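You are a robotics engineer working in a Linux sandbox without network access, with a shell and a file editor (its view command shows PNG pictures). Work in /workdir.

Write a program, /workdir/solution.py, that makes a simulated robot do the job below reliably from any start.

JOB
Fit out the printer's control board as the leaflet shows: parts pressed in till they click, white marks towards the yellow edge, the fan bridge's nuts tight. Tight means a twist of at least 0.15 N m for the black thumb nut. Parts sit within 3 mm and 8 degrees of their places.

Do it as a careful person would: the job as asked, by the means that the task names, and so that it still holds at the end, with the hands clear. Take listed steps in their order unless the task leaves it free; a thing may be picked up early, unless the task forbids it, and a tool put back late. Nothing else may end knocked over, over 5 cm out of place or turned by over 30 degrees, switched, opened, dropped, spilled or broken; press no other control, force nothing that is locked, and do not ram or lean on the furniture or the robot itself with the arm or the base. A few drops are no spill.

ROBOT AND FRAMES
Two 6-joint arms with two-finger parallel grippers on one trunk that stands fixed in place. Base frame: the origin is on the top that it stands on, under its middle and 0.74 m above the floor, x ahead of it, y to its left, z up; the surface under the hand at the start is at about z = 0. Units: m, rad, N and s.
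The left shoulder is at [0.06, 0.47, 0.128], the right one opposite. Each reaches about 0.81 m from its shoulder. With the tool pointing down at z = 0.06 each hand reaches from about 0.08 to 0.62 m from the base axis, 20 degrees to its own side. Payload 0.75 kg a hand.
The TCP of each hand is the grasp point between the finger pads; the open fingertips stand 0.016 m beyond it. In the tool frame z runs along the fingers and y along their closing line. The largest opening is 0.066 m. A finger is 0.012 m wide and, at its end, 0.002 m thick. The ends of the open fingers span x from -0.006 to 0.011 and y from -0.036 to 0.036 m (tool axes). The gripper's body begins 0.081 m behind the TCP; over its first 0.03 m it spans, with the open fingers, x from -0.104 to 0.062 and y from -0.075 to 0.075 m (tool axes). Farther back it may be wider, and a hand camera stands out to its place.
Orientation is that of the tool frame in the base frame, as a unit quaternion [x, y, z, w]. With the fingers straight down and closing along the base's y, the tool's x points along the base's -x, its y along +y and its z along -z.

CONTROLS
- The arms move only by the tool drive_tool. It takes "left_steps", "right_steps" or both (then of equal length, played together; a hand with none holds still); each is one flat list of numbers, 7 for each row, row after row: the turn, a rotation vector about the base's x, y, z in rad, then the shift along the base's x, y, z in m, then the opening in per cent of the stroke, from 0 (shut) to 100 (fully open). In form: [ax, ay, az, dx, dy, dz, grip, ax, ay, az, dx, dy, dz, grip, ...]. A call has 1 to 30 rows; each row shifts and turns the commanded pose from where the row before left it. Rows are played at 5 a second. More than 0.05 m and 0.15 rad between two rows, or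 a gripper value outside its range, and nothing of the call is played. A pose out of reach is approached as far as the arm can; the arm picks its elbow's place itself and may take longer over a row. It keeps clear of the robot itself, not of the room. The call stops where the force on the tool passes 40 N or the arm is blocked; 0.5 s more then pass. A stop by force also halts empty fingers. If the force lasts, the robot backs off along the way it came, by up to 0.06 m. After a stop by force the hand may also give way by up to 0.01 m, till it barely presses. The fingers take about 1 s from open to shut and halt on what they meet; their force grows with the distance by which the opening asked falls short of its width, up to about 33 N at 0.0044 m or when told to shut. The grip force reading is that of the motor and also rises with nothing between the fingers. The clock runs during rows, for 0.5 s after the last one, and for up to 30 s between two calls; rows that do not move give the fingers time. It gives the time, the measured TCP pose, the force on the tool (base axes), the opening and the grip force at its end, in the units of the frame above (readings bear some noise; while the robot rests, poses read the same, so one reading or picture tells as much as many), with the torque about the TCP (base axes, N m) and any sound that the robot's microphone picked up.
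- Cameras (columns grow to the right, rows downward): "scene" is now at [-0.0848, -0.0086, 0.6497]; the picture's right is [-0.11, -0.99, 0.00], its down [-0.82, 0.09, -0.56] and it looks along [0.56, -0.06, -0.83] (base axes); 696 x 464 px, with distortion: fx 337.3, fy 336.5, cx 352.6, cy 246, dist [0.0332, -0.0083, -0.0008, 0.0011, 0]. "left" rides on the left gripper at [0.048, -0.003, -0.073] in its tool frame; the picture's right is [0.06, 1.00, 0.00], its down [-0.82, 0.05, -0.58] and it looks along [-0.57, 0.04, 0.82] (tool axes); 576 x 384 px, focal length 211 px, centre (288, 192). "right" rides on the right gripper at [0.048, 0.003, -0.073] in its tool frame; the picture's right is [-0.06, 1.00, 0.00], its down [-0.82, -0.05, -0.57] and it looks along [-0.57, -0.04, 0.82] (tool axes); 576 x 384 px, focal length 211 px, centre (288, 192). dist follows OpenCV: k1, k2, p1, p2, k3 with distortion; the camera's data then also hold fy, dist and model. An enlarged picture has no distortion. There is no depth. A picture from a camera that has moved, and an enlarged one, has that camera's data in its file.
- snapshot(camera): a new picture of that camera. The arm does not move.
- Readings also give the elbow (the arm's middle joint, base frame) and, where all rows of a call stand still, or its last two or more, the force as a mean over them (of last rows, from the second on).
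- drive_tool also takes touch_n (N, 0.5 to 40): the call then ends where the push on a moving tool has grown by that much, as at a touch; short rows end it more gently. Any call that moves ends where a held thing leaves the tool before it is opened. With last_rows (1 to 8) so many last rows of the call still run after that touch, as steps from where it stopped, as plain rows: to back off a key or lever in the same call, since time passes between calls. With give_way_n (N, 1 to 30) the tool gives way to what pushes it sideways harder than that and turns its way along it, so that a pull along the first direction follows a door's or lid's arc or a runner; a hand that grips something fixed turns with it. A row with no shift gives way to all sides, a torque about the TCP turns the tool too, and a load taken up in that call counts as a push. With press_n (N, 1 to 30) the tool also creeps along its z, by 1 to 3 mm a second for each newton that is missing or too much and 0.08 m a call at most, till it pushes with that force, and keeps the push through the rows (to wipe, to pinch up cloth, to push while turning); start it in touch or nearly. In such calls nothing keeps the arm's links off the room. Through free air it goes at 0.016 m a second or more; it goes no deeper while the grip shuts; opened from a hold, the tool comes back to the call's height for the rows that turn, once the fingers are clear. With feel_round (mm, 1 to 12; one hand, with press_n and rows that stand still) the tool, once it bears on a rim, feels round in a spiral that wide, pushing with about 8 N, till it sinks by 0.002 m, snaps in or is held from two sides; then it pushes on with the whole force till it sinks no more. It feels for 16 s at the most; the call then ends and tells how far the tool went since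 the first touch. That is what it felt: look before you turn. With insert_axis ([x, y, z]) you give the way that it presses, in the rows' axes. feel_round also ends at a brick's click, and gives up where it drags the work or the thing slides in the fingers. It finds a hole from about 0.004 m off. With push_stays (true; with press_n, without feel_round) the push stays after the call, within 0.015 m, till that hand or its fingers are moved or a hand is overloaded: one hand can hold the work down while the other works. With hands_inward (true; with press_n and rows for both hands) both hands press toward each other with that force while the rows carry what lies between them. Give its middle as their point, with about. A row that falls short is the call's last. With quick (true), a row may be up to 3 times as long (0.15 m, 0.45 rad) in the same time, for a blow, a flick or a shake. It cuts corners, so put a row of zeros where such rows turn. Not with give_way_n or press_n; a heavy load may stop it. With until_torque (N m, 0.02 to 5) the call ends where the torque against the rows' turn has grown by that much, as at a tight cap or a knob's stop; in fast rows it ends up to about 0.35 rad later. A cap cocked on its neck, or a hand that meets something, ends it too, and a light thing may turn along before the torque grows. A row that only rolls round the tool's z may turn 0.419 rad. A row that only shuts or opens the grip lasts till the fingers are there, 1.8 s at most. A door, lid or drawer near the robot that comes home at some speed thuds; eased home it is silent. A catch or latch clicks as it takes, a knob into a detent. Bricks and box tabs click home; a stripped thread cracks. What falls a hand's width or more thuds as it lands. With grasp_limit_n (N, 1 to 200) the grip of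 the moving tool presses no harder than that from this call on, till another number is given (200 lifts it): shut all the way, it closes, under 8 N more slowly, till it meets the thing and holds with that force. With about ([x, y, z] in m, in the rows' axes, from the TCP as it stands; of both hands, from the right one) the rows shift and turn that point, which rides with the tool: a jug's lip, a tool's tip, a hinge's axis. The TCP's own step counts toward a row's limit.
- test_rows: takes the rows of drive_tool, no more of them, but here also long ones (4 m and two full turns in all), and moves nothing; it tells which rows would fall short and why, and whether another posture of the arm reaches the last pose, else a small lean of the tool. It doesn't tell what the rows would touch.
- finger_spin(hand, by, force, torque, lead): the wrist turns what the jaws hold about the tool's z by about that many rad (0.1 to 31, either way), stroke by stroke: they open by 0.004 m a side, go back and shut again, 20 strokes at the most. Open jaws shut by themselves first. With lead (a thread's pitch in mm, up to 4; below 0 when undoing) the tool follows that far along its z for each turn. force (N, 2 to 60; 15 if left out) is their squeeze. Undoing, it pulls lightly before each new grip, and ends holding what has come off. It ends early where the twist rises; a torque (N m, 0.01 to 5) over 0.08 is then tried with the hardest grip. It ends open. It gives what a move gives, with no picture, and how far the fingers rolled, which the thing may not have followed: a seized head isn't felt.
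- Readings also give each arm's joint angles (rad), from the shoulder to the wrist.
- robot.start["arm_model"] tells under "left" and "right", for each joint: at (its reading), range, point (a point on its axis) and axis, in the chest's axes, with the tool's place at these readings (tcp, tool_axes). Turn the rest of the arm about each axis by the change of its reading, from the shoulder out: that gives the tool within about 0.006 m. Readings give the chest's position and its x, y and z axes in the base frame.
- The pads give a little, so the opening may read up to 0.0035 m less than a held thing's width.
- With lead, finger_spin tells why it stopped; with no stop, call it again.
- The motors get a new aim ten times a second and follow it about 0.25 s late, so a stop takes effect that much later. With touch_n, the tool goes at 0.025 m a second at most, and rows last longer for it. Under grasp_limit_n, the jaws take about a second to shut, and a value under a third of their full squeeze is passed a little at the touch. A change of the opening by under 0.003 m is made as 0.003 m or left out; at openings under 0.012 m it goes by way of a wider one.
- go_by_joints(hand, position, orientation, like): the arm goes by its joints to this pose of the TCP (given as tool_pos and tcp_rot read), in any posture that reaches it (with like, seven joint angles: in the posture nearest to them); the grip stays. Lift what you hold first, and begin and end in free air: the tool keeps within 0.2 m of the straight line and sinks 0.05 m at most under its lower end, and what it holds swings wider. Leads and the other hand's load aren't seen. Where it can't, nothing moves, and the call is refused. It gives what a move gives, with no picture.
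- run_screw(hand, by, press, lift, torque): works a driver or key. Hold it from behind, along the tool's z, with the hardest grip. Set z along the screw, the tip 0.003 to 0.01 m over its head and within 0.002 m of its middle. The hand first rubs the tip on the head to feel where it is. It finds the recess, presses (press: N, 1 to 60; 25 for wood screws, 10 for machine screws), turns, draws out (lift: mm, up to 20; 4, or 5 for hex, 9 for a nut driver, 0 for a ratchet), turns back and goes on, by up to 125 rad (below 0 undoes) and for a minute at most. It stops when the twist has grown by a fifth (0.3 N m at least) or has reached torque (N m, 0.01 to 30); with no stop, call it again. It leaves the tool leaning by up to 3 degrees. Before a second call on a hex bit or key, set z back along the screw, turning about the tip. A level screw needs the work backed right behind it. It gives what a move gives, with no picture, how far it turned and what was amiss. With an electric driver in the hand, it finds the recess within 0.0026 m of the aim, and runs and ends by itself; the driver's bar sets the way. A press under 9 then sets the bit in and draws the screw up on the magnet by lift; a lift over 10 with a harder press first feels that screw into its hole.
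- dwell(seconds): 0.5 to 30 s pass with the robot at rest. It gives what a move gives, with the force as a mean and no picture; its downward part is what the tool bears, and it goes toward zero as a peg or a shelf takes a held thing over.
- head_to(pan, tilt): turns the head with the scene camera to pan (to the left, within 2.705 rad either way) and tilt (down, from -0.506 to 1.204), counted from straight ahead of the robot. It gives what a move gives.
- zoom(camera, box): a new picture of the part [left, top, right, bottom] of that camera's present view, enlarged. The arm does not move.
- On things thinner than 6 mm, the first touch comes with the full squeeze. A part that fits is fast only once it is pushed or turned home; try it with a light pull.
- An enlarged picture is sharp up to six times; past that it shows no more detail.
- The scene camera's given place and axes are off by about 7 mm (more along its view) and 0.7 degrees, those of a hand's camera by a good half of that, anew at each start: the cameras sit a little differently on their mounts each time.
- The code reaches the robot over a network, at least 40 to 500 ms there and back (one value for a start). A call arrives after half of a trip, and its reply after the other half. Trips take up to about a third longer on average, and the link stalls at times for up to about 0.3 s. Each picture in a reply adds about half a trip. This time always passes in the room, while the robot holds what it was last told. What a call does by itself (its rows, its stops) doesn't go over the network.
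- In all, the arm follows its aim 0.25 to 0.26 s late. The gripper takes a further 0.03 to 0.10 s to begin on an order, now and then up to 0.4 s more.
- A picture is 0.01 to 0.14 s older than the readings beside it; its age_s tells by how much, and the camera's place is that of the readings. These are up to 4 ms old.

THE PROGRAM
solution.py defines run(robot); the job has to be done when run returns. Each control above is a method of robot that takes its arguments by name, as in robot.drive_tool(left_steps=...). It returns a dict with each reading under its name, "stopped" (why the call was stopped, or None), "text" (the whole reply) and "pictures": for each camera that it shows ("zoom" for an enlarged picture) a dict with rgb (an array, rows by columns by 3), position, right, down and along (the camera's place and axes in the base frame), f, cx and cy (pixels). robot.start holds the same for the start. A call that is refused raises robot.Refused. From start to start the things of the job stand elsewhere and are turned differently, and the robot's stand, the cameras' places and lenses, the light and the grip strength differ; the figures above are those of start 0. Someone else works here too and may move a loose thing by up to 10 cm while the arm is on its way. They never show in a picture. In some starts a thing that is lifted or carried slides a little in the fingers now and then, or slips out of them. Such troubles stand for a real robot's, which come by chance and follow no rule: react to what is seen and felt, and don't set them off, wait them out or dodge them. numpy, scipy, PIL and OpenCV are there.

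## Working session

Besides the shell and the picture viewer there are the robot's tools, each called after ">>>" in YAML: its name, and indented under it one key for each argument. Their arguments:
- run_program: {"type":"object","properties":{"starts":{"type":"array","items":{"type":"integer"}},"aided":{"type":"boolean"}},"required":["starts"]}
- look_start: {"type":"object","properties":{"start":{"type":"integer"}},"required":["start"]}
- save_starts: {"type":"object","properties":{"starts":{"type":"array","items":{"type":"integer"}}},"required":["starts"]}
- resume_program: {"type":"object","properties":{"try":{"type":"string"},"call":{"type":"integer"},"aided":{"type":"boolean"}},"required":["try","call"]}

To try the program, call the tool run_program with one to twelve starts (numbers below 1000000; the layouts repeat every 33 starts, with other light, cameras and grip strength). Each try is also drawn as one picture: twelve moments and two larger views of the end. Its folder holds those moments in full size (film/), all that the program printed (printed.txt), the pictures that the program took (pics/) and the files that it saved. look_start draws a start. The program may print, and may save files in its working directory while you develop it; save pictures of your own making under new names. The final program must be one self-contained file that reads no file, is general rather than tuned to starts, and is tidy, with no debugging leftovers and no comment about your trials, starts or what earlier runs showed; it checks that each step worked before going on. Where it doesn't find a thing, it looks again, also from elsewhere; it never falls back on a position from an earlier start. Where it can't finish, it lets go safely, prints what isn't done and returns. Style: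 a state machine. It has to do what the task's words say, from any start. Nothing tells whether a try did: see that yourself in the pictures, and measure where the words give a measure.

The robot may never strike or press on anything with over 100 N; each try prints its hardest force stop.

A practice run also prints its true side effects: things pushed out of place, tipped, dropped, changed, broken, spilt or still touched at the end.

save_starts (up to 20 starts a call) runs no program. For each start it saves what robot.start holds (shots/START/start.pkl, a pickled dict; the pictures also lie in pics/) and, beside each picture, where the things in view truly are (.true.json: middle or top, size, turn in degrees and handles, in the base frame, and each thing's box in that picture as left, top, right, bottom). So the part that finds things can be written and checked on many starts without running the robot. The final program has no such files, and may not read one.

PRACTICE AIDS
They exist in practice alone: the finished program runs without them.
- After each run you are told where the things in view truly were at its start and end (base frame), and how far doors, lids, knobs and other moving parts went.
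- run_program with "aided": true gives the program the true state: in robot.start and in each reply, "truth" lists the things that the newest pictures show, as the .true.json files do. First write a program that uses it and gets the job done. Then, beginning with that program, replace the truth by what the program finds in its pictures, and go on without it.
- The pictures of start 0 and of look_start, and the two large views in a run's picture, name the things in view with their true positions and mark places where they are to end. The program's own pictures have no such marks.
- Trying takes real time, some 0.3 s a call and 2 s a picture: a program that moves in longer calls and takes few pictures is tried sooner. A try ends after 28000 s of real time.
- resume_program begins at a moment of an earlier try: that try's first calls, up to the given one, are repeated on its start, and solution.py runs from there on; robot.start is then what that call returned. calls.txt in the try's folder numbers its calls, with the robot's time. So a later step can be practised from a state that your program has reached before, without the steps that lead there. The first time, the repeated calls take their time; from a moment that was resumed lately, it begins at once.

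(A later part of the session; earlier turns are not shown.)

```bash
cd /workdir && cat src/55_calibration.py src/60_room.py src/65_spots.py
```

```text
# ---------------------------------------------------------------------------------------------
# Calibration
# ---------------------------------------------------------------------------------------------

JOINT_PLAY = np.array([1, 1, 1.2, 2.5, 2.5, 3]) / 1000  # rad by which a joint may stand off its calibrated reading


class Calibration:
    """Kalman filter for the board's pose, the cameras' mounts and the offsets of the arms' joints."""

    def __init__(self, rig, board):
        self.rig, self.board = rig, board
        doubts = {"board": [0.002, 0.002, 0.05, 15, 15, 3], "scene": [0.012] * 3 + [8] * 3, "sag": [0, .002, .003, .02, .02, .02]}
        for arm in rig.arms:
            doubts[arm.name], doubts[arm.name + " joints"] = [0.007] * 3 + [3] * 3, [0.025, 0.02, 0.025, 0.05, 0.05, 0.05]
        self.slots = {name: slice(6 * k, 6 * k + 6) for k, name in enumerate(doubts)}
        self.covariance = np.diag(np.ravel(list(doubts.values())) ** 2)

    def model(self, camera, point, joints=None):
        """How the board seems to move at a point, for errors in the unknowns; and the covariance from joint play."""
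        H, noise, eye = np.zeros((6, len(self.covariance))), np.diag([1e-4] * 3 + [0.05] * 3) ** 2, camera.pose
        if camera is not self.rig.scene:
            joints = camera.joints if joints is None else joints
            effects, eye = joint_effects(camera.name, joints, point), forward(camera.name, joints) @ camera.mount
            H[:, self.slots[camera.name + " joints"]] = -effects
            H[:, self.slots["sag"]] = -effects * gravity_loads(camera.name, joints)
            noise = noise + (effects * JOINT_PLAY ** 2) @ effects.T
        H[:, self.slots[camera.name]] = -lever(point - eye[:3, 3]) @ twice(eye)
        H[:, self.slots["board"]] = lever(point - self.board[:3, 3])
        return H, noise

    def spread(self, camera, pivot):
        """Doubt about where the camera will see the board, in the board's axes."""
        H, noise = self.model(camera, carry(self.board, pivot))
        axes = twice(self.board)
        return np.linalg.cholesky(axes.T @ (H @ self.covariance @ H.T + noise) @ axes)

    def gain(self, arm, joints):
        """How much a look at the board from this posture would tell."""
        H, noise = self.model(arm, self.board[:3, 3], joints)
        return np.linalg.slogdet(np.eye(6) + H @ self.covariance @ H.T @ np.linalg.inv(noise + np.diag([4e-6] * 3 + [0.1] * 3)))[1]

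    def see_board(self, camera, fit, pivot):
        total = np.zeros(len(self.covariance))
        for _ in range(3):
            H, noise = self.model(camera, carry(self.board, pivot))
            noise = noise + twice(self.board) @ fit.covariance @ twice(self.board).T
            K = self.covariance @ H.T @ np.linalg.inv(H @ self.covariance @ H.T + noise)
            step = K @ (gap(self.board, camera.pose @ fit.pose, pivot) + H @ total) - total
            total += step
            self.apply(step)
        self.covariance -= K @ H @ self.covariance

    def see_fingers(self, arm, fit):
        expected = inverse(arm.mount)
        H = np.zeros((6, len(self.covariance)))
        H[:, self.slots[arm.name]] = -lever(carry(expected, TIP))
        noise = twice(expected) @ (fit.covariance + np.diag([0.008] * 3 + [0.15] * 3) ** 2) @ twice(expected).T
        K = self.covariance @ H.T @ np.linalg.inv(H @ self.covariance @ H.T + noise)
        self.apply(K @ gap(expected, fit.pose, TIP))
        self.covariance -= K @ H @ self.covariance

    def allow_board_shift(self, distance):
        self.covariance[self.slots["board"], self.slots["board"]] += np.diag([0, 0, distance / 150, distance, distance, 0]) ** 2

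    def apply(self, step):
        self.board = nudge(step[self.slots["board"]], self.board[:3, 3]) @ self.board
        for camera in self.rig.arms + [self.rig.scene]:
            camera.mount = camera.mount @ nudge(step[self.slots[camera.name]], np.zeros(3))
        SAG[:] += step[self.slots["sag"]]
        for arm in self.rig.arms:
            arm.offsets += step[self.slots[arm.name + " joints"]]
            arm.update()
# ---------------------------------------------------------------------------------------------
# Ways through the room
# ---------------------------------------------------------------------------------------------

# Balls that cover an arm: link, middle, radius.
ARM_BALLS = ([(1, (0, 0, z), 55) for z in (100, 200)] + [(2, (0, 0, z), 52) for z in (0, 70, 140)]
             + [(2, (0, 0, z), 42) for z in (200, 250, 300)]
             + [(6, (0, 0, -150), 45), (6, (3, 0, -2), 24), (6, (2, 0, -40), 38), (6, (52, 0, -80), 22)]
             + [(6, (x, 0, -120), 36) for x in (-45, -82)] + [(6, (0, y, -92), 33) for y in (-52, 0, 52)])
LINKS = slice(0, 9)  # the balls down to the wrist

TABLE = Shape([block(3000, 3000, (-100, 0), "white")], 500)
CLUTTER = Shape([block(3000, 3000, (-100, 32), "white")], 500)
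# The bench's walls, and its far corners, where other things are kept.
SURROUNDINGS = Shape([block((740, 900), 1700, (0, 900), "white")]
                     + [solid for side in (-1, 1) for solid in (block(1800, about(side * 900, 100), (0, 900), "white"),
                                                                block((535, 740), about(side * 740, 230), (0, 170), "white"),
                                                                block((630, 740), about(side * 550, 200), (0, 100), "white"))], 500)
MAST = Shape([column(5, 0, 50, (0, 16), "black"), block((-45, 35), 50, (0, 130), "black"),
              block((-60, 10), 44, (130, 480), "black")], 6)
HEAD = Shape([block((-160, 30), 150, (460, 760), "black"), block((-110, 30), 70, (130, 480), "black")], 50)
BASES = Shape([solid for x, y, _ in SHOULDERS.values() for solid in (
    column(x, y, 106, (0, 22), "black"), column(x, y, 76, (22, 150), "black"), block((-130, 0), about(y, 130), (0, 60), "black"))], 6)
FITTED_BOARD = Shape([block((-70, 72), 220, (-60, 40), "metal"), block((20, 68), 220, (0, 54), "metal")], 50)
LEAFLET = Shape([(np.array([(x, y, z) for x, z in ((0, 0), (170, 300), (340, 0)) for y in (-218, 218)], float), "white", 0.0)], 8)


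def arm_balls(arm, postures, opening):
    """Middles and radii of balls that cover an arm and what it holds, for an array of postures."""
    chain = links(arm.name, postures)
    balls = ARM_BALLS + [(6, (3, side * (opening / 2 + 6), z), radius) for side in (-1, 1) for z, radius in ((4, 15), (-42, 32))]
    if arm.load is not None:
        body, held = arm.load.kind.body, arm.load.place
        size = body.high - body.low
        count = int(size.max() / np.sort(size)[1] + 0.5)
        long = np.eye(3)[size.argmax()] * size.max()
        balls = balls + [(6, carry(held, body.middle + long * ((k + 0.5) / count - 0.5)), norm(size - long * (1 - 1 / count)) / 2)
                         for k in range(count)]
    middles = [chain[link][..., :3, :3] @ np.array(middle, float) + chain[link][..., :3, 3] for link, middle, _ in balls]
    return np.stack(middles, -2), np.array([radius for _, _, radius in balls], float)


class Room:
    """Plans the arms' ways round the board, the leaflet, the camera's mast and each other."""

    def __init__(self, rig):
        self.rig = rig
        self.obstacles = [(shape, np.eye(4)) for shape in (CLUTTER, SURROUNDINGS, MAST, HEAD)]

    def furnish(self, board, leaflet):
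        self.obstacles[4:] = [(FITTED_BOARD, board), (LEAFLET, leaflet)]

    def clearance(self, arm, postures, alone=False, balls=slice(None)):
        """Free room round the arm, or round some of its balls, in each of these postures."""
        middles, radii = arm_balls(arm, postures, max(arm.opening, arm.grip))
        free = np.min([shape.distance(carry(inverse(place), middles)) for shape, place in self.obstacles], 0)
        near_base = np.linalg.norm(middles[..., 8:, :2] - SHOULDERS[arm.name][:2], axis=-1) - 95
        free[..., 8:] = np.minimum(free[..., 8:], np.maximum(near_base, middles[..., 8:, 2] - 330))
        if not alone:
            other = self.rig.other(arm)
            theirs, their_radii = arm_balls(other, other.joints, other.opening)
            free = np.minimum(free, (np.linalg.norm(middles[..., None, :] - theirs, axis=-1) - their_radii).min(-1))
        return (free - radii)[..., balls].min(-1)

    @staticmethod
    def leg(arm, start, end):
        """Postures from one to another, a row apart, slower at both ends."""
        probe = forward(arm.name, np.linspace(start, end, 9))
        steps = np.array([gap(a, b) for a, b in zip(probe, probe[1:])])
        rows = 8 * max(np.linalg.norm(steps[:, :3], axis=1).max() / 0.135, np.linalg.norm(steps[:, 3:], axis=1).max() / 40,
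                       np.abs(end - start).max() / 8 / 0.2)
        pace = np.r_[0.5, np.ones(int(rows)), 0.5, 0.2]
        return start + np.outer(np.cumsum(pace) / pace.sum(), end - start)

    def is_free(self, arm, start, end):
        """Whether the way keeps its distance, or at least comes no nearer than its ends are."""
        count = int(np.abs(end - start) @ [14, 14, 10, 6, 6, 4]) + 3
        free = self.clearance(arm, np.linspace(start, end, count))
        share = np.linspace(0, 1, count)
        needed = np.minimum(20, np.minimum(free[0] - 2 + 2.5 * count * share, free[-1] - 2 + 2.5 * count * (1 - share)))
        return bool((free >= needed).all())

    def route(self, arm, goal):
        """The postures to pass on the way to a goal, ending with it."""
        start = arm.joints
        if self.is_free(arm, start, goal):
            return [goal]
        raised = [[backward(arm.name, shift(lift * Z - back * T[:3, 2]) @ T)
                   for lift, back in ((50, 0), (0, 60), (110, 0), (60, 60), (170, 0))] for T in forward(arm.name, [start, goal])]
        stops = np.vstack(raised + [arm.home] + [a + (b - a) * share + RANDOM.normal(size=(25, 6)) * [0.2, 0.25, 0.3, 0.2, 0.3, 0.2]
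                                                 for a, b in ((start, goal), (arm.home, goal), (arm.home, start)) for share in (0.3, 0.7)])
        stops = stops[(leeway(stops) > 0) & (self.clearance(arm, stops) > 20)]

        def length(a, b):
            return np.linalg.norm((a - b) * [3, 3, 2.5, 1, 1, 0.7], axis=-1)

        first, last = [], []
        for stop in stops[np.argsort(length(start, stops) + length(stops, goal))]:
            there, back = self.is_free(arm, start, stop), self.is_free(arm, stop, goal)
            if there and back:
                return [stop, goal]
            first, last = first + [stop] * there, last + [stop] * back
        pairs = sorted(itertools.product(first[:15], last[:15]), key=lambda pair: length(start, pair[0]) + length(*pair) + length(pair[1], goal))
        for a, b in pairs:
            if self.is_free(arm, a, b):
                return [a, b, goal]
        raise Trouble("there is no free way")

    def travel(self, arm, goal):
        """Takes the arm to a posture."""
        for _ in range(2):
            stops = [arm.joints] + self.route(arm, goal)
            if self.rig.follow(arm, np.vstack([self.leg(arm, a, b) for a, b in zip(stops, stops[1:])]), 1)["stopped"]:
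                raise Trouble("the arm met something on its way")
            if norm(gap(arm.tool, forward(arm.name, goal))[3:]) < 25 and np.abs(arm.joints - goal).max() < 0.5:
                return
        raise Trouble("the arm did not get there")

    def approach(self, arm, goal, *offsets):
        """Travels to the first reachable one of some offsets from a tool pose, and goes on straight from there."""
        for offset in offsets:
            stop = backward(arm.name, shift(offset) @ goal)
            if leeway(stop) > 0.03:
                self.travel(arm, stop)
                return self.rig.move(arm, goal)
        self.travel(arm, backward(arm.name, goal))
# ---------------------------------------------------------------------------------------------
# Patches of colour
# ---------------------------------------------------------------------------------------------

PART_COLOURS = sorted({kind.colour for kind, _ in PLAN})
BENCH_LOW, BENCH_HIGH = np.array([-60.0, -760.0]), np.array([700.0, 760.0])  # where parts are sought


@dataclass(eq=False)
class Spot:
    """A patch of colour that may be a part."""
    colour: str
    at: np.ndarray
    area: float


def over_board(board, point):
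    return bool((np.abs(carry(inverse(board), point)[:2]) < (70, 109)).all())


def on_plane(picture, pixel, height):
    """The point at this height that a pixel shows."""
    ray, eye = picture.ray(pixel) @ picture.camera[:3, :3].T, picture.camera[:3, 3]
    return eye + ray * ((height - eye[2]) / np.minimum(ray[..., 2:], -0.05))


def outlines(picture, things):
    """Mask of the pixels that these things, with their poses in the base frame, cover."""
    mask = np.zeros(picture.size[::-1], "u1")
    for shape, place in things:
        for corners, _, _ in shape.solids:
            seen = carry(inverse(picture.camera) @ place, corners)
            ahead, behind = seen[seen[:, 2] > 5], seen[seen[:, 2] <= 5]
            if len(ahead):
                cuts = [a + (b - a) * (a[2] - 5) / (a[2] - b[2]) for a in ahead for b in behind]
                pixels = np.clip(picture.project(np.vstack([ahead] + cuts)), -30000, 30000)
                cv2.fillConvexPoly(mask, cv2.convexHull(np.round(pixels).astype(np.int32)), 1)
    return mask


def find_spots(picture, known, board):
    """The patches of the parts' colours in a picture, but for the things known to be there."""
    rim = np.array([(u, v) for u in np.linspace(0, 1, 5) for v in np.linspace(0, 1, 5)]) * picture.size
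    footprint, eye = on_plane(picture, rim, 10)[:, :2], picture.camera[:3, 3]
    low, high = np.maximum(footprint.min(0), BENCH_LOW), np.minimum(footprint.max(0), BENCH_HIGH)
    if (high - low).min() < 30:
        return []
    grid = np.stack(np.meshgrid(np.arange(low[0], high[0]), np.arange(low[1], high[1]), [10.0]), -1)[:, :, 0]
    seen = carry(inverse(picture.camera), grid)
    pixels = picture.project(seen).astype("f")
    from_above = cv2.remap(cv2.blur(picture.rgb, (2, 2)), pixels, None, cv2.INTER_LINEAR, borderMode=cv2.BORDER_REPLICATE)
    covered = cv2.remap(outlines(picture, known) | (picture.rgb.max(2) == 0), pixels, None, cv2.INTER_NEAREST)
    usable = picture.shows(seen) & (seen[..., 2] < 2.5 * picture.focal) & (cv2.dilate(covered, np.ones((5, 5))) == 0)
    tone = np.clip(np.sqrt(from_above) * 230, 0, 255).astype("u1")
    stands_out = usable & (cv2.absdiff(tone, cv2.medianBlur(tone, 71)).max(2) > 22)
    likeness, spots = colour_maps(from_above), []
    for colour in PART_COLOURS:
        mask = (stands_out & (likeness[COLOURS.index(colour)] > 0.5)).astype("u1")
        mask = cv2.morphologyEx(cv2.morphologyEx(mask, cv2.MORPH_CLOSE, np.ones((3, 3))), cv2.MORPH_OPEN, np.ones((3, 3)))
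        if colour == "black":
            mask = cv2.morphologyEx(mask, cv2.MORPH_OPEN, cv2.getStructuringElement(cv2.MORPH_ELLIPSE, (7, 7)))
        _, _, stats, middles = cv2.connectedComponentsWithStats(mask)
        share = cv2.blur(likeness[COLOURS.index(colour)] * usable, (61, 61))
        for (_, _, width, height, area), middle in zip(stats[1:], middles[1:]):
            sprawling = colour == "gold" and share[int(middle[1]), int(middle[0])] > 0.45
            if (90 if colour == "black" else 25) < area and max(width, height) < (130 if colour == "black" else 65) and not sprawling:
                at = np.r_[low + middle, 10.0]
                higher = eye + (at - eye) * (eye[2] - BOARD_HEIGHT - 8) / (eye[2] - 10)
                start, end = carry(inverse(board), [eye, at])
                if over_board(board, higher):
                    spots.append(Spot(colour, higher, float(area)))
                elif SURROUNDINGS.distance(at) > 0 and SUPPLY.cast(start, (end - start)[None])[0][0] > 1:
                    spots.append(Spot(colour, at, float(area)))
    return spots
```

```bash
cd /workdir && cat src/70_survey.py src/75_finder.py
```

```text
# ---------------------------------------------------------------------------------------------
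# Looking at the bench
# ---------------------------------------------------------------------------------------------

MAT_COLOUR = np.array([0.64, 0.71, 0.77])


def in_view(camera, things):
    """Shapes with poses in the base frame, as poses in a camera's frame."""
    return [(shape, inverse(camera.pose) @ place) for shape, place in things]


def around(point, reach):
    """Corners of a flat box about a point."""
    return point + reach * np.array(list(itertools.product((-1, 1), (-1, 1), (-0.6, 0.6))))


@dataclass(eq=False)
class Part:
    kind: Kind
    place: np.ndarray       # its pose in the base frame or, while it is held, in the tool's
    covariance: np.ndarray  # of that pose, in its own axes about its middle
    holder: Arm = None
    sure: float = 0.0       # evidence that it is this way round, and not flipped

    @property
    def pose(self):
        return self.place if self.holder is None else self.holder.tool @ self.place

    @pose.setter
    def pose(self, value):
        self.place = value if self.holder is None else inverse(self.holder.tool) @ value

    @property
    def middle(self):
        return carry(self.pose, self.kind.shape.middle)

    def loosen(self, angle, distance):
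        """Allows for its having moved by so much."""
        self.covariance = self.covariance + doubt(angle, distance) ** 2

    def flip(self):
        axes = twice(self.kind.flip)
        self.place, self.covariance, self.sure = self.place @ self.kind.flip, axes.T @ self.covariance @ axes, -self.sure

    def pinch(self, arm, place):
        """An arm has taken it; the fingers have centred it and turned it into their line."""
        kept = twice(place).T @ np.diag([0, 1, 0, 1, 0, 1]) @ twice(place)
        self.place, self.covariance, self.holder, arm.load = place, kept @ self.covariance @ kept.T, arm, self
        self.loosen(2 * DEG, 0.5)


class Bench:
    """What is known of the board and of the parts about it."""

    def __init__(self, robot):
        self.rig = Rig(robot)
        self.room = Room(self.rig)
        self.calibration = None
        self.mat = self.leaflet = None  # their poses; the mat's frame is the board's where that first stood
        self.parts = []     # loose and held parts that have been recognised
        self.fitted = []    # kinds, with their poses in the board's frame
        self.spots = []     # patches that have not been looked at closely

    @property
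    def board(self):
        return self.calibration.board

    def mounted(self):
        """The fitted parts, as shapes with poses."""
        return [(kind.body, self.board @ seat) for kind, seat in self.fitted]

    def covers(self, camera, subject=None):
        """What may hide a part from a camera or, with no part given, the board."""
        things = [finger for arm in self.rig.arms for finger in arm.fingers()] + self.mounted()
        things += [(PALM, arm.tool) for arm in self.rig.arms if arm is not camera]
        things += [(part.kind.body, part.pose) for part in self.parts if part is not subject and part.holder is not None]
        if subject is not None and self.calibration is not None:
            things += [(BOARD_BODY, self.board @ shift(-1.5 * Z)), (HOLDERS, self.mat)]
        return in_view(camera, things)

    def floors(self):
        return [(TABLE, self.mat @ shift(-BOARD_HEIGHT * Z)), (MAT, self.mat)]

    def afloat(self, kind, place, floors=None):
        """How far a part at this pose would be from what it could rest on; below zero it would sink in."""
        corners = carry(place, kind.shape.hull)
        floors = floors or self.floors() + [(BOARD_BODY, self.board)] + self.mounted()
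        return float(min(shape.distance(carry(inverse(T), corners)).min() for shape, T in floors))

    def park(self, arm):
        if np.abs(arm.joints - arm.home).max() > 0.1:
            self.room.travel(arm, arm.home)

    def make_way(self, arm):
        """Takes the other arm out of this one's way."""
        self.park(self.rig.other(arm))

    def balance(self, camera, picture):
        """Sets a camera's white from the mat beside the board."""
        spots = np.array([(x, side * y, 8 - BOARD_HEIGHT) for x in range(-130, 131, 20) for y in range(150, 351, 20) for side in (-1, 1)])
        spots = carry(inverse(picture.camera) @ self.board, spots)
        u, v = picture.project(spots[picture.shows(spots)]).astype(int).T
        colours = cv2.blur(picture.rgb, (3, 3))[v, u]
        colours = colours[colours.sum(1) >= np.percentile(colours.sum(1), 50)] if len(colours) > 30 else []
        if len(colours):
            camera.white = camera.white * np.median(colours, 0) / MAT_COLOUR

    def spot_board(self):
        """Finds the board with the scene camera, among the green patches in view."""
        scene = self.rig.scene
        overview = scene.snapshot()
        green = (colour_maps(overview.rgb)[COLOURS.index("board")] > 0.5).astype("u1")
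        _, _, stats, middles = cv2.connectedComponentsWithStats(cv2.morphologyEx(green, cv2.MORPH_CLOSE, np.ones((5, 5))))
        yellow = cv2.dilate(colour_maps(overview.rgb)[COLOURS.index("gold")], np.ones((5, 5)))
        patches = [(np.sum(yellow[top:top + height + 5, left:left + width] > 0.5) / area, middle)
                   for (left, top, width, height, area), middle in zip(stats[1:], middles[1:]) if area > 800]
        for (_, middle), angle in itertools.product(sorted(patches, key=lambda patch: -patch[0])[:4], (0, -8 * DEG, 8 * DEG)):
            guess = pose(spin(2, angle), on_plane(overview, middle, BOARD_HEIGHT))
            picture = scene.close_up(carry(guess, BOARD.hull * 1.25))
            fit = Matcher(picture, BOARD, None).track(inverse(scene.pose) @ guess, doubt(0.04, 10), tries=5, enough=0.5)
            if fit.edges > 0.4:
                seen = scene.pose @ fit.pose
                return overview, fit, pose(spin(2, np.arctan2(seen[1, 0], seen[0, 0])), (*seen[:2, 3], BOARD_HEIGHT))
        raise Trouble("the board is not in view")

    def find_board(self):
        overview, fit, self.mat = self.spot_board()
        self.calibration = Calibration(self.rig, self.mat)
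        self.calibration.see_board(self.rig.scene, fit, BOARD.middle)
        self.balance(self.rig.scene, overview)
        self.find_leaflet()

    def follow_board(self):
        """Looks whether the board has been shifted, and where to."""
        for arm in self.rig.arms:
            self.park(arm)
        _, fit, level = self.spot_board()
        if norm(gap(self.board, level)[3:5]) > 2 or angle_between(self.board, level) > 1 * DEG:
            self.calibration.board = shift((*(level - self.board)[:2, 3], 0)) @ self.board
            self.calibration.allow_board_shift(20)
            self.calibration.see_board(self.rig.scene, fit, BOARD.middle)
            self.room.furnish(self.board, self.leaflet)

    def find_leaflet(self):
        """Finds the foot of the leaflet, which stands behind the board."""
        picture = self.rig.scene.snapshot()
        grid = np.stack(np.meshgrid(np.arange(150.0, 330, 2), np.arange(-500.0, 500, 2), [-BOARD_HEIGHT]), -1)[:, :, 0]
        pixels = picture.project(carry(inverse(picture.camera) @ self.board, grid)).astype("f")
        _, saturation, value = cv2.split(cv2.cvtColor(cv2.remap(picture.rgb, pixels, None, cv2.INTER_LINEAR), cv2.COLOR_RGB2HSV))
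        white = cv2.morphologyEx(((saturation < 0.14) & (value > 0.6)).astype("u1"), cv2.MORPH_OPEN, np.ones((3, 3)))
        count, labels, stats, _ = cv2.connectedComponentsWithStats(white)
        if count < 2 or stats[1:, 4].max() < 2000:
            raise Trouble("the leaflet is not in view")
        sheet = grid[labels == 1 + stats[1:, 4].argmax()]
        foot = np.percentile(sheet[:, 0], 1)
        across = sheet[sheet[:, 0] < foot + 25, 1]
        self.leaflet = self.board @ shift((foot - 2, (across.min() + across.max()) / 2, -BOARD_HEIGHT))
        self.room.furnish(self.board, self.leaflet)

    def see_board(self, camera, picture, pivot=BOARD.middle):
        """Fits the board to a picture and learns from it. Returns the fit, or None."""
        fit = Matcher(picture, BOARD, None, self.covers(camera)).track(
            inverse(camera.pose) @ self.board, 1.5 * self.calibration.spread(camera, pivot), pivot, tries=4, enough=0.5)
        if fit.edges < 0.4 or fit.seen < 150:
            return None
        self.calibration.see_board(camera, fit, pivot)
        self.room.furnish(self.board, self.leaflet)
        return fit

    def see_fingers(self, arm):
        """Learns from the fingertips where the hand's camera sits."""
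        tips, expected = finger_ends(arm.opening), inverse(arm.mount)
        picture = arm.close_up(carry(arm.tool, [(x, y * (arm.opening / 2 + 18), z) for x, z in ((16, 20), (-10, -5)) for y in (-1, 1)]))
        fit = Matcher(picture, tips, carry(expected, TIP)).track(expected, doubt(0.008, 2.5), TIP, tries=4, enough=0.4)
        if fit.edges > 0.25:
            self.calibration.see_fingers(arm, fit)

    def viewpoints(self, arm, target, distances, count=600):
        """Random postures in which the hand's camera sees a point just above its fingers."""
        up, bearing = np.arcsin(RANDOM.uniform(np.sin(38 * DEG), 1, count)), RANDOM.uniform(-np.pi, np.pi, count)
        eyes = shift(target) @ np.tile(np.eye(4), (count, 1, 1))
        eyes[:, :3, :3] = spin(2, bearing) @ spin(1, np.pi / 2 + up) @ spin(2, RANDOM.uniform(-np.pi, np.pi, count))
        eyes[:, :3, 3] -= eyes[:, :3, 2] * RANDOM.uniform(*distances, (count, 1))
        tools = eyes @ pose(spin(0, -24 * DEG)) @ inverse(arm.mount)
        postures = backward(arm.name, tools)
        postures = postures[(leeway(postures) > 0.1) & (postures[:, 4] > 0.65)]
        postures = postures[self.room.clearance(arm, postures) > 25]
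        eyes, clear = (forward(arm.name, postures) @ arm.mount)[:, :3, 3], np.ones(len(postures), bool)
        for shape, place in ((BOARD_BODY, self.board), (LEAFLET, self.leaflet), (BASES, np.eye(4))):
            start = carry(inverse(place), target)
            clear &= shape.cast(start, carry(inverse(place), eyes) - start)[0] > 1
        return postures[clear] if clear.any() else postures

    def calibrate(self, arm):
        """Looks at the board from several postures, to learn how the arm truly stands."""
        arm.grip, seen = FULL_OPENING, 0
        for attempt in range(12):
            postures = self.viewpoints(arm, carry(self.board, 10 * Z), (170, 420))
            postures = postures[np.argsort(np.abs(postures - arm.joints).max(1))[:60]]
            merit = [self.calibration.gain(arm, joints) - 0.5 * np.abs(joints - arm.joints).max() for joints in postures]
            self.room.travel(arm, postures[np.argmax(merit)])
            if attempt == 0:
                self.balance(arm, arm.snapshot())
            seen += self.see_board(arm, arm.close_up(carry(self.board, BOARD.hull * 1.15))) is not None
            if seen == 6:
                self.park(arm)
                for opening in (60, 22):
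                    self.rig.set_grip(arm, opening)
                    self.see_fingers(arm)
                self.mat = self.board
                return
        raise Trouble(f"the {arm.name} camera does not find the board")

    def watch(self, camera, part, angle, distance, picture=None):
        """Looks at a part that may have moved by so much, and brings its pose up to date. Says whether it was seen."""
        shape = part.kind.shape
        if picture is None:
            picture = camera.close_up(around(part.middle, shape.radius + 2 * distance))
        expected = inverse(camera.pose) @ part.pose
        matcher = Matcher(picture, shape, carry(expected, shape.middle), self.covers(camera, part), 8 + 2 * distance)
        fit = matcher.track(expected, doubt(angle, distance))
        if part.kind.flip is not None and part.sure < 150 and fit.good:
            flipped = matcher.track(fit.pose @ part.kind.flip, doubt(0.03, 0.7), tries=1)
            part.sure += fit.score - flipped.score
            if part.sure < 0:
                part.flip()
                fit, expected = flipped, expected @ part.kind.flip
        if not fit.good:
            return False
        still, moved = (fit.weighed(expected, part.covariance + doubt(share * angle, share * distance) ** 2, shape.middle)
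                        for share in (0.2, 2.0))
        if moved[2] > still[2] + 2:
            seen, part.covariance, _ = moved
        elif camera is part.holder:  # a look from the same side tells nothing new of the distance
            seen, part.covariance, _ = fit.weighed(expected, part.covariance + doubt(0.2 * angle, 0.2 * distance) ** 2, shape.middle, 0.04)
        else:
            seen, part.covariance, _ = still
        part.pose = camera.pose @ seen
        return True

    def ground(self, part):
        """Draws a loose part's pose towards what it rests on."""
        height, up = self.afloat(part.kind, part.pose, self.floors()), np.r_[0, 0, 0, part.pose[2, :3]]
        variance = up @ part.covariance @ up + 1.0
        if height ** 2 < 9 * variance:
            gain = part.covariance @ up / variance
            part.place = part.place @ nudge(-gain * height, part.kind.shape.middle)
            part.covariance = part.covariance - np.outer(gain, gain) * variance

    def compare_hands(self, part, taker):
        """Sees the other hand's fingers beside a held part, and gives the part the pose that it has for that hand."""
        giver, tips, spread = part.holder, finger_ends(taker.opening), doubt(0.012, 2.0)
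        picture = giver.close_up(np.vstack([carry(taker.tool, (tips.hull + tips.hull.clip((-2, -99, 16), (8, 99, 16))) / 2),
                                            around(part.middle, part.kind.shape.radius)]))
        self.watch(giver, part, 0.05, 1.0, picture)
        seen, covariance = inverse(giver.pose) @ taker.tool, spread ** 2
        hidden = in_view(giver, giver.fingers() + [(part.kind.body, part.pose)])
        fit = Matcher(picture, tips, carry(seen, TIP), hidden).track(seen, spread, TIP, enough=0.45)
        if fit.edges > 0.33:
            seen, covariance, _ = fit.weighed(seen, covariance, TIP, 0.02)
        held = inverse(giver.pose @ seen) @ part.pose
        carried = twice(held).T @ lever(carry(held, part.kind.shape.middle) - TIP)
        part.pose, part.covariance = taker.tool @ held, part.covariance + carried @ covariance @ carried.T
        part.loosen(0.5 * DEG, 0.3)
# ---------------------------------------------------------------------------------------------
# Finding parts
# ---------------------------------------------------------------------------------------------

KINDS = list(dict.fromkeys(kind for kind, _ in PLAN))


def usual_area(kind):
    """About how much of its own colour a part shows."""
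    if kind is BRIDGE:
        return 1500.0
    size = kind.body.solids[0][0].max(0) - kind.body.solids[0][0].min(0)
    return max(250.0, 0.6 * float(size @ np.roll(size, 1)))


def sighted(kind, camera, fit):
    """A part that is known from this one fit."""
    seen, covariance, _ = fit.weighed(fit.pose, doubt(0.1, 5) ** 2, kind.shape.middle)
    return Part(kind, camera.pose @ seen, covariance + doubt(0.7 * DEG, 1.3) ** 2)


class Finder:
    """Seeks patches of colour with all cameras, and recognises them from close by."""

    def __init__(self, bench):
        self.bench, self.rig, self.room = bench, bench.rig, bench.room
        self.dismissed = []

    def scan(self, camera, picture):
        """Brings the patches up to date from a picture."""
        bench = self.bench
        known = [(MAST, np.eye(4)), (BASES, np.eye(4)), (LEAFLET, bench.leaflet), (FITTINGS, bench.board)] + bench.mounted()
        known += [(part.kind.body, part.pose) for part in bench.parts if part.holder is not None]
        known += [thing for arm in self.rig.arms for thing in arm.fingers() + [(PALM, arm.tool)] * (arm is not camera)]
        for spot in find_spots(picture, known, bench.board):
            same = [old for old in bench.spots if old.colour == spot.colour and norm(old.at - spot.at) < 22]
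            explained = any(part.kind.body.distance(carry(inverse(part.pose), spot.at)) < 12 for part in bench.parts)
            if not explained and all(old.area < 1.5 * spot.area for old in same):
                bench.spots = [old for old in bench.spots if old not in same] + [spot]

    def survey(self):
        """Looks over the whole bench with the scene camera."""
        for arm in self.rig.arms:
            self.bench.park(arm)
        self.bench.spots = []
        for x, y in itertools.product((170, 450), (-460, -155, 155, 460)):
            self.scan(self.rig.scene, self.rig.scene.close_up(around((x, y, 10), (165, 175, 30))))

    def look_at(self, target, distances, slope=57 * DEG, earlier=()):
        """Brings a hand's camera to look at a point, from another side than earlier cameras. Returns that arm, or None."""
        for arm in sorted(self.rig.arms, key=lambda arm: norm(SHOULDERS[arm.name] - target)):
            if arm.load is not None:
                continue
            self.bench.make_way(arm)
            postures = self.bench.viewpoints(arm, target, distances, 2500)
            if len(postures):
                eyes = (forward(arm.name, postures) @ arm.mount)[:, :3, 3] - target
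                cost = 0.5 * np.abs(postures - arm.joints).max(1) + ((np.arcsin(unit(eyes)[:, 2]) - slope) / (12 * DEG)) ** 2
                cost += (np.linalg.norm(eyes, axis=1) - distances[0]) / 60
                for camera in earlier:
                    cost += 12 * np.maximum(0, unit(eyes) @ unit(camera[:3, 3] - target) - 0.7)
                arm.grip = FULL_OPENING
                self.room.travel(arm, postures[cost.argmin()])
                return arm
        return None

    def look_around(self, target):
        arm = self.look_at(target, (230, 300), 65 * DEG)
        if arm is not None:
            self.scan(arm, arm.snapshot())

    def examine(self, spot):
        """Looks closely at a patch, from up to three sides, and notes the part that it is, if any."""
        bench = self.bench
        bench.spots.remove(spot)
        wanted = [kind for kind in KINDS if kind.colour == spot.colour and kind is not BRIDGE
                  and sum(kind is k for k, _ in PLAN) > sum(kind is k for k, _ in bench.fitted)]
        at, cameras, best = spot.at, [], None
        for attempt in range(3):
            arm = self.look_at(at, (125, 220), earlier=cameras)
            if arm is None:
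                break
            cameras.append(arm.pose)
            found = self.identify(arm, wanted, at, best)
            if found is not None:
                part, fit = found
                agreed = best is not None and best.kind is part.kind and norm(best.middle - part.middle) < 5 and min(
                    angle_between(best.pose @ S @ F, part.pose) for S in part.kind.symmetry for F in (np.eye(4), part.kind.flip)
                    if F is not None) < 10 * DEG
                if agreed or fit.edges > 0.7 and fit.colour > 0.6:
                    return self.note(part)
                best, at = part, np.r_[part.middle[:2], at[2]]
            elif best is None and (attempt or spot.area < 100):
                break
        self.dismissed.append(spot)

    def identify(self, arm, kinds, at, guess):
        """The part of one of these kinds that the hand's camera shows near a point, and its fit; or None."""
        bench, size = self.bench, max(kind.shape.radius for kind in kinds)
        picture = arm.close_up(around(at, size + 18))
        near, area = patch_near(picture, kinds[0].colour, carry(inverse(arm.pose), at), size + 18)
        if area < 10:
            return None
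        near = self.on_bench(picture, near, at[2])
        picture = arm.close_up(around(carry(arm.pose, near), size + 2))
        hidden = bench.covers(arm, kinds)
        fits = [(kind, locate(picture, kind, near, hidden)) for kind in kinds]
        if guess is not None:
            matcher = Matcher(picture, guess.kind.shape, near, hidden)
            fits.append((guess.kind, matcher.track(inverse(arm.pose) @ guess.pose, doubt(0.08, 3))))
        fits = [(kind, fit) for kind, fit in fits if fit.good and fit.score > 60 and fit.seen > 2.5 * kind.shape.radius
                and -12 < bench.afloat(kind, arm.pose @ fit.pose) < 8]
        if not fits:
            return None
        kind, fit = max(fits, key=lambda pair: pair[1].score)
        return sighted(kind, arm, fit), fit

    def on_bench(self, picture, near, height):
        """Moves a point along its line of sight to the height at which a part's middle would be there."""
        at = on_plane(picture, picture.project(near), height)
        if height < 30:
            on_mat = MAT.distance(carry(inverse(self.bench.mat), (*at[:2], 4))) < 0
            at = on_plane(picture, picture.project(near), 18 if on_mat else 10)
        return carry(inverse(picture.camera), at)

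    def note(self, part):
        bench, to_part = self.bench, inverse(part.pose)
        bench.parts = [old for old in bench.parts if norm(old.middle - part.middle) > 15] + [part]
        bench.spots = [spot for spot in bench.spots if part.kind.body.distance(carry(to_part, spot.at)) > 10]

    def examine_bridge(self, spot):
        """Fits the bridge, in any direction, to a patch that may be one of its fans or both."""
        bench = self.bench
        bench.spots.remove(spot)
        self.dismissed.append(spot)
        arm = self.look_at(spot.at, (220, 280), 68 * DEG)
        if arm is None:
            return
        picture = arm.close_up(around(spot.at, (150, 150, 20)))
        matcher, fits = Matcher(picture, BRIDGE.shape, None, bench.covers(arm, spot)), []
        middle = self.on_bench(picture, carry(inverse(arm.pose), spot.at), spot.at[2])
        for angle, fan in itertools.product(np.arange(0, np.pi, 12 * DEG), (-30, 0, 30)):
            T = pose(arm.pose[:3, :3].T @ spin(2, angle), middle) @ shift((0, fan, -10))
            fits.append((matcher.cues.scorer(T, matcher.sight(T, 150, 200))(np.zeros((1, 6)), middle, 2.0)[0], T))
        fits = [matcher.track(T, doubt(0.07, 5)) for _, T in sorted(fits, key=lambda pair: -pair[0])[:4]]
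        fit = max(fits, key=lambda fit: fit.score)
        if fit.good and fit.seen > 300:
            self.dismissed.remove(spot)
            self.note(sighted(BRIDGE, arm, fit))

    def looks(self, near):
        """Ever wider searches for patches."""
        if near is not None:
            yield self.look_around(near)
        yield None
        for _ in range(2):
            yield self.survey()
            board = self.bench.board
            places = [carry(board, (x, y, 10 - BOARD_HEIGHT)) for x, y in ((125, 90), (125, -90), (0, 170), (0, -170))]
            places += [carry(board, 10 * Z)] + [np.array([x, side * y, 10.0]) for side in (-1, 1)
                                                for x, y in ((130, 120), (170, 330), (400, 330), (560, 330), (400, 570), (170, 620))]
            for place in places if near is None else sorted(places, key=lambda place: norm(place - near)):
                yield self.look_around(place)
            self.dismissed = []

    def find(self, kind, near=None):
        """A loose part of this kind; `near` is where one was last seen."""
        bench = self.bench

        def known():
            return [part for part in bench.parts if part.kind is kind]

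        def odds(spot):
            away = norm(spot.at - (bench.board[:3, 3] if near is None else near))
            unlikely = away / 200 if near is not None else max(0.0, away - 450) / 200 + 1.5 * over_board(bench.board, spot.at)
            return abs(np.log(spot.area / usual_area(kind))) + unlikely

        if known():
            return known()[0]
        for count, _ in enumerate(self.looks(near)):
            for _ in range(4):
                spots = [spot for spot in bench.spots if spot.colour == kind.colour and odds(spot) < 1.5 + 0.5 * count
                         and not any(old.colour == spot.colour and norm(old.at - spot.at) < 15 for old in self.dismissed)]
                if not spots:
                    break
                (self.examine_bridge if kind is BRIDGE else self.examine)(min(spots, key=odds))
                if known():
                    return known()[0]
        raise Trouble(f"no {kind.name} is to be found")
```

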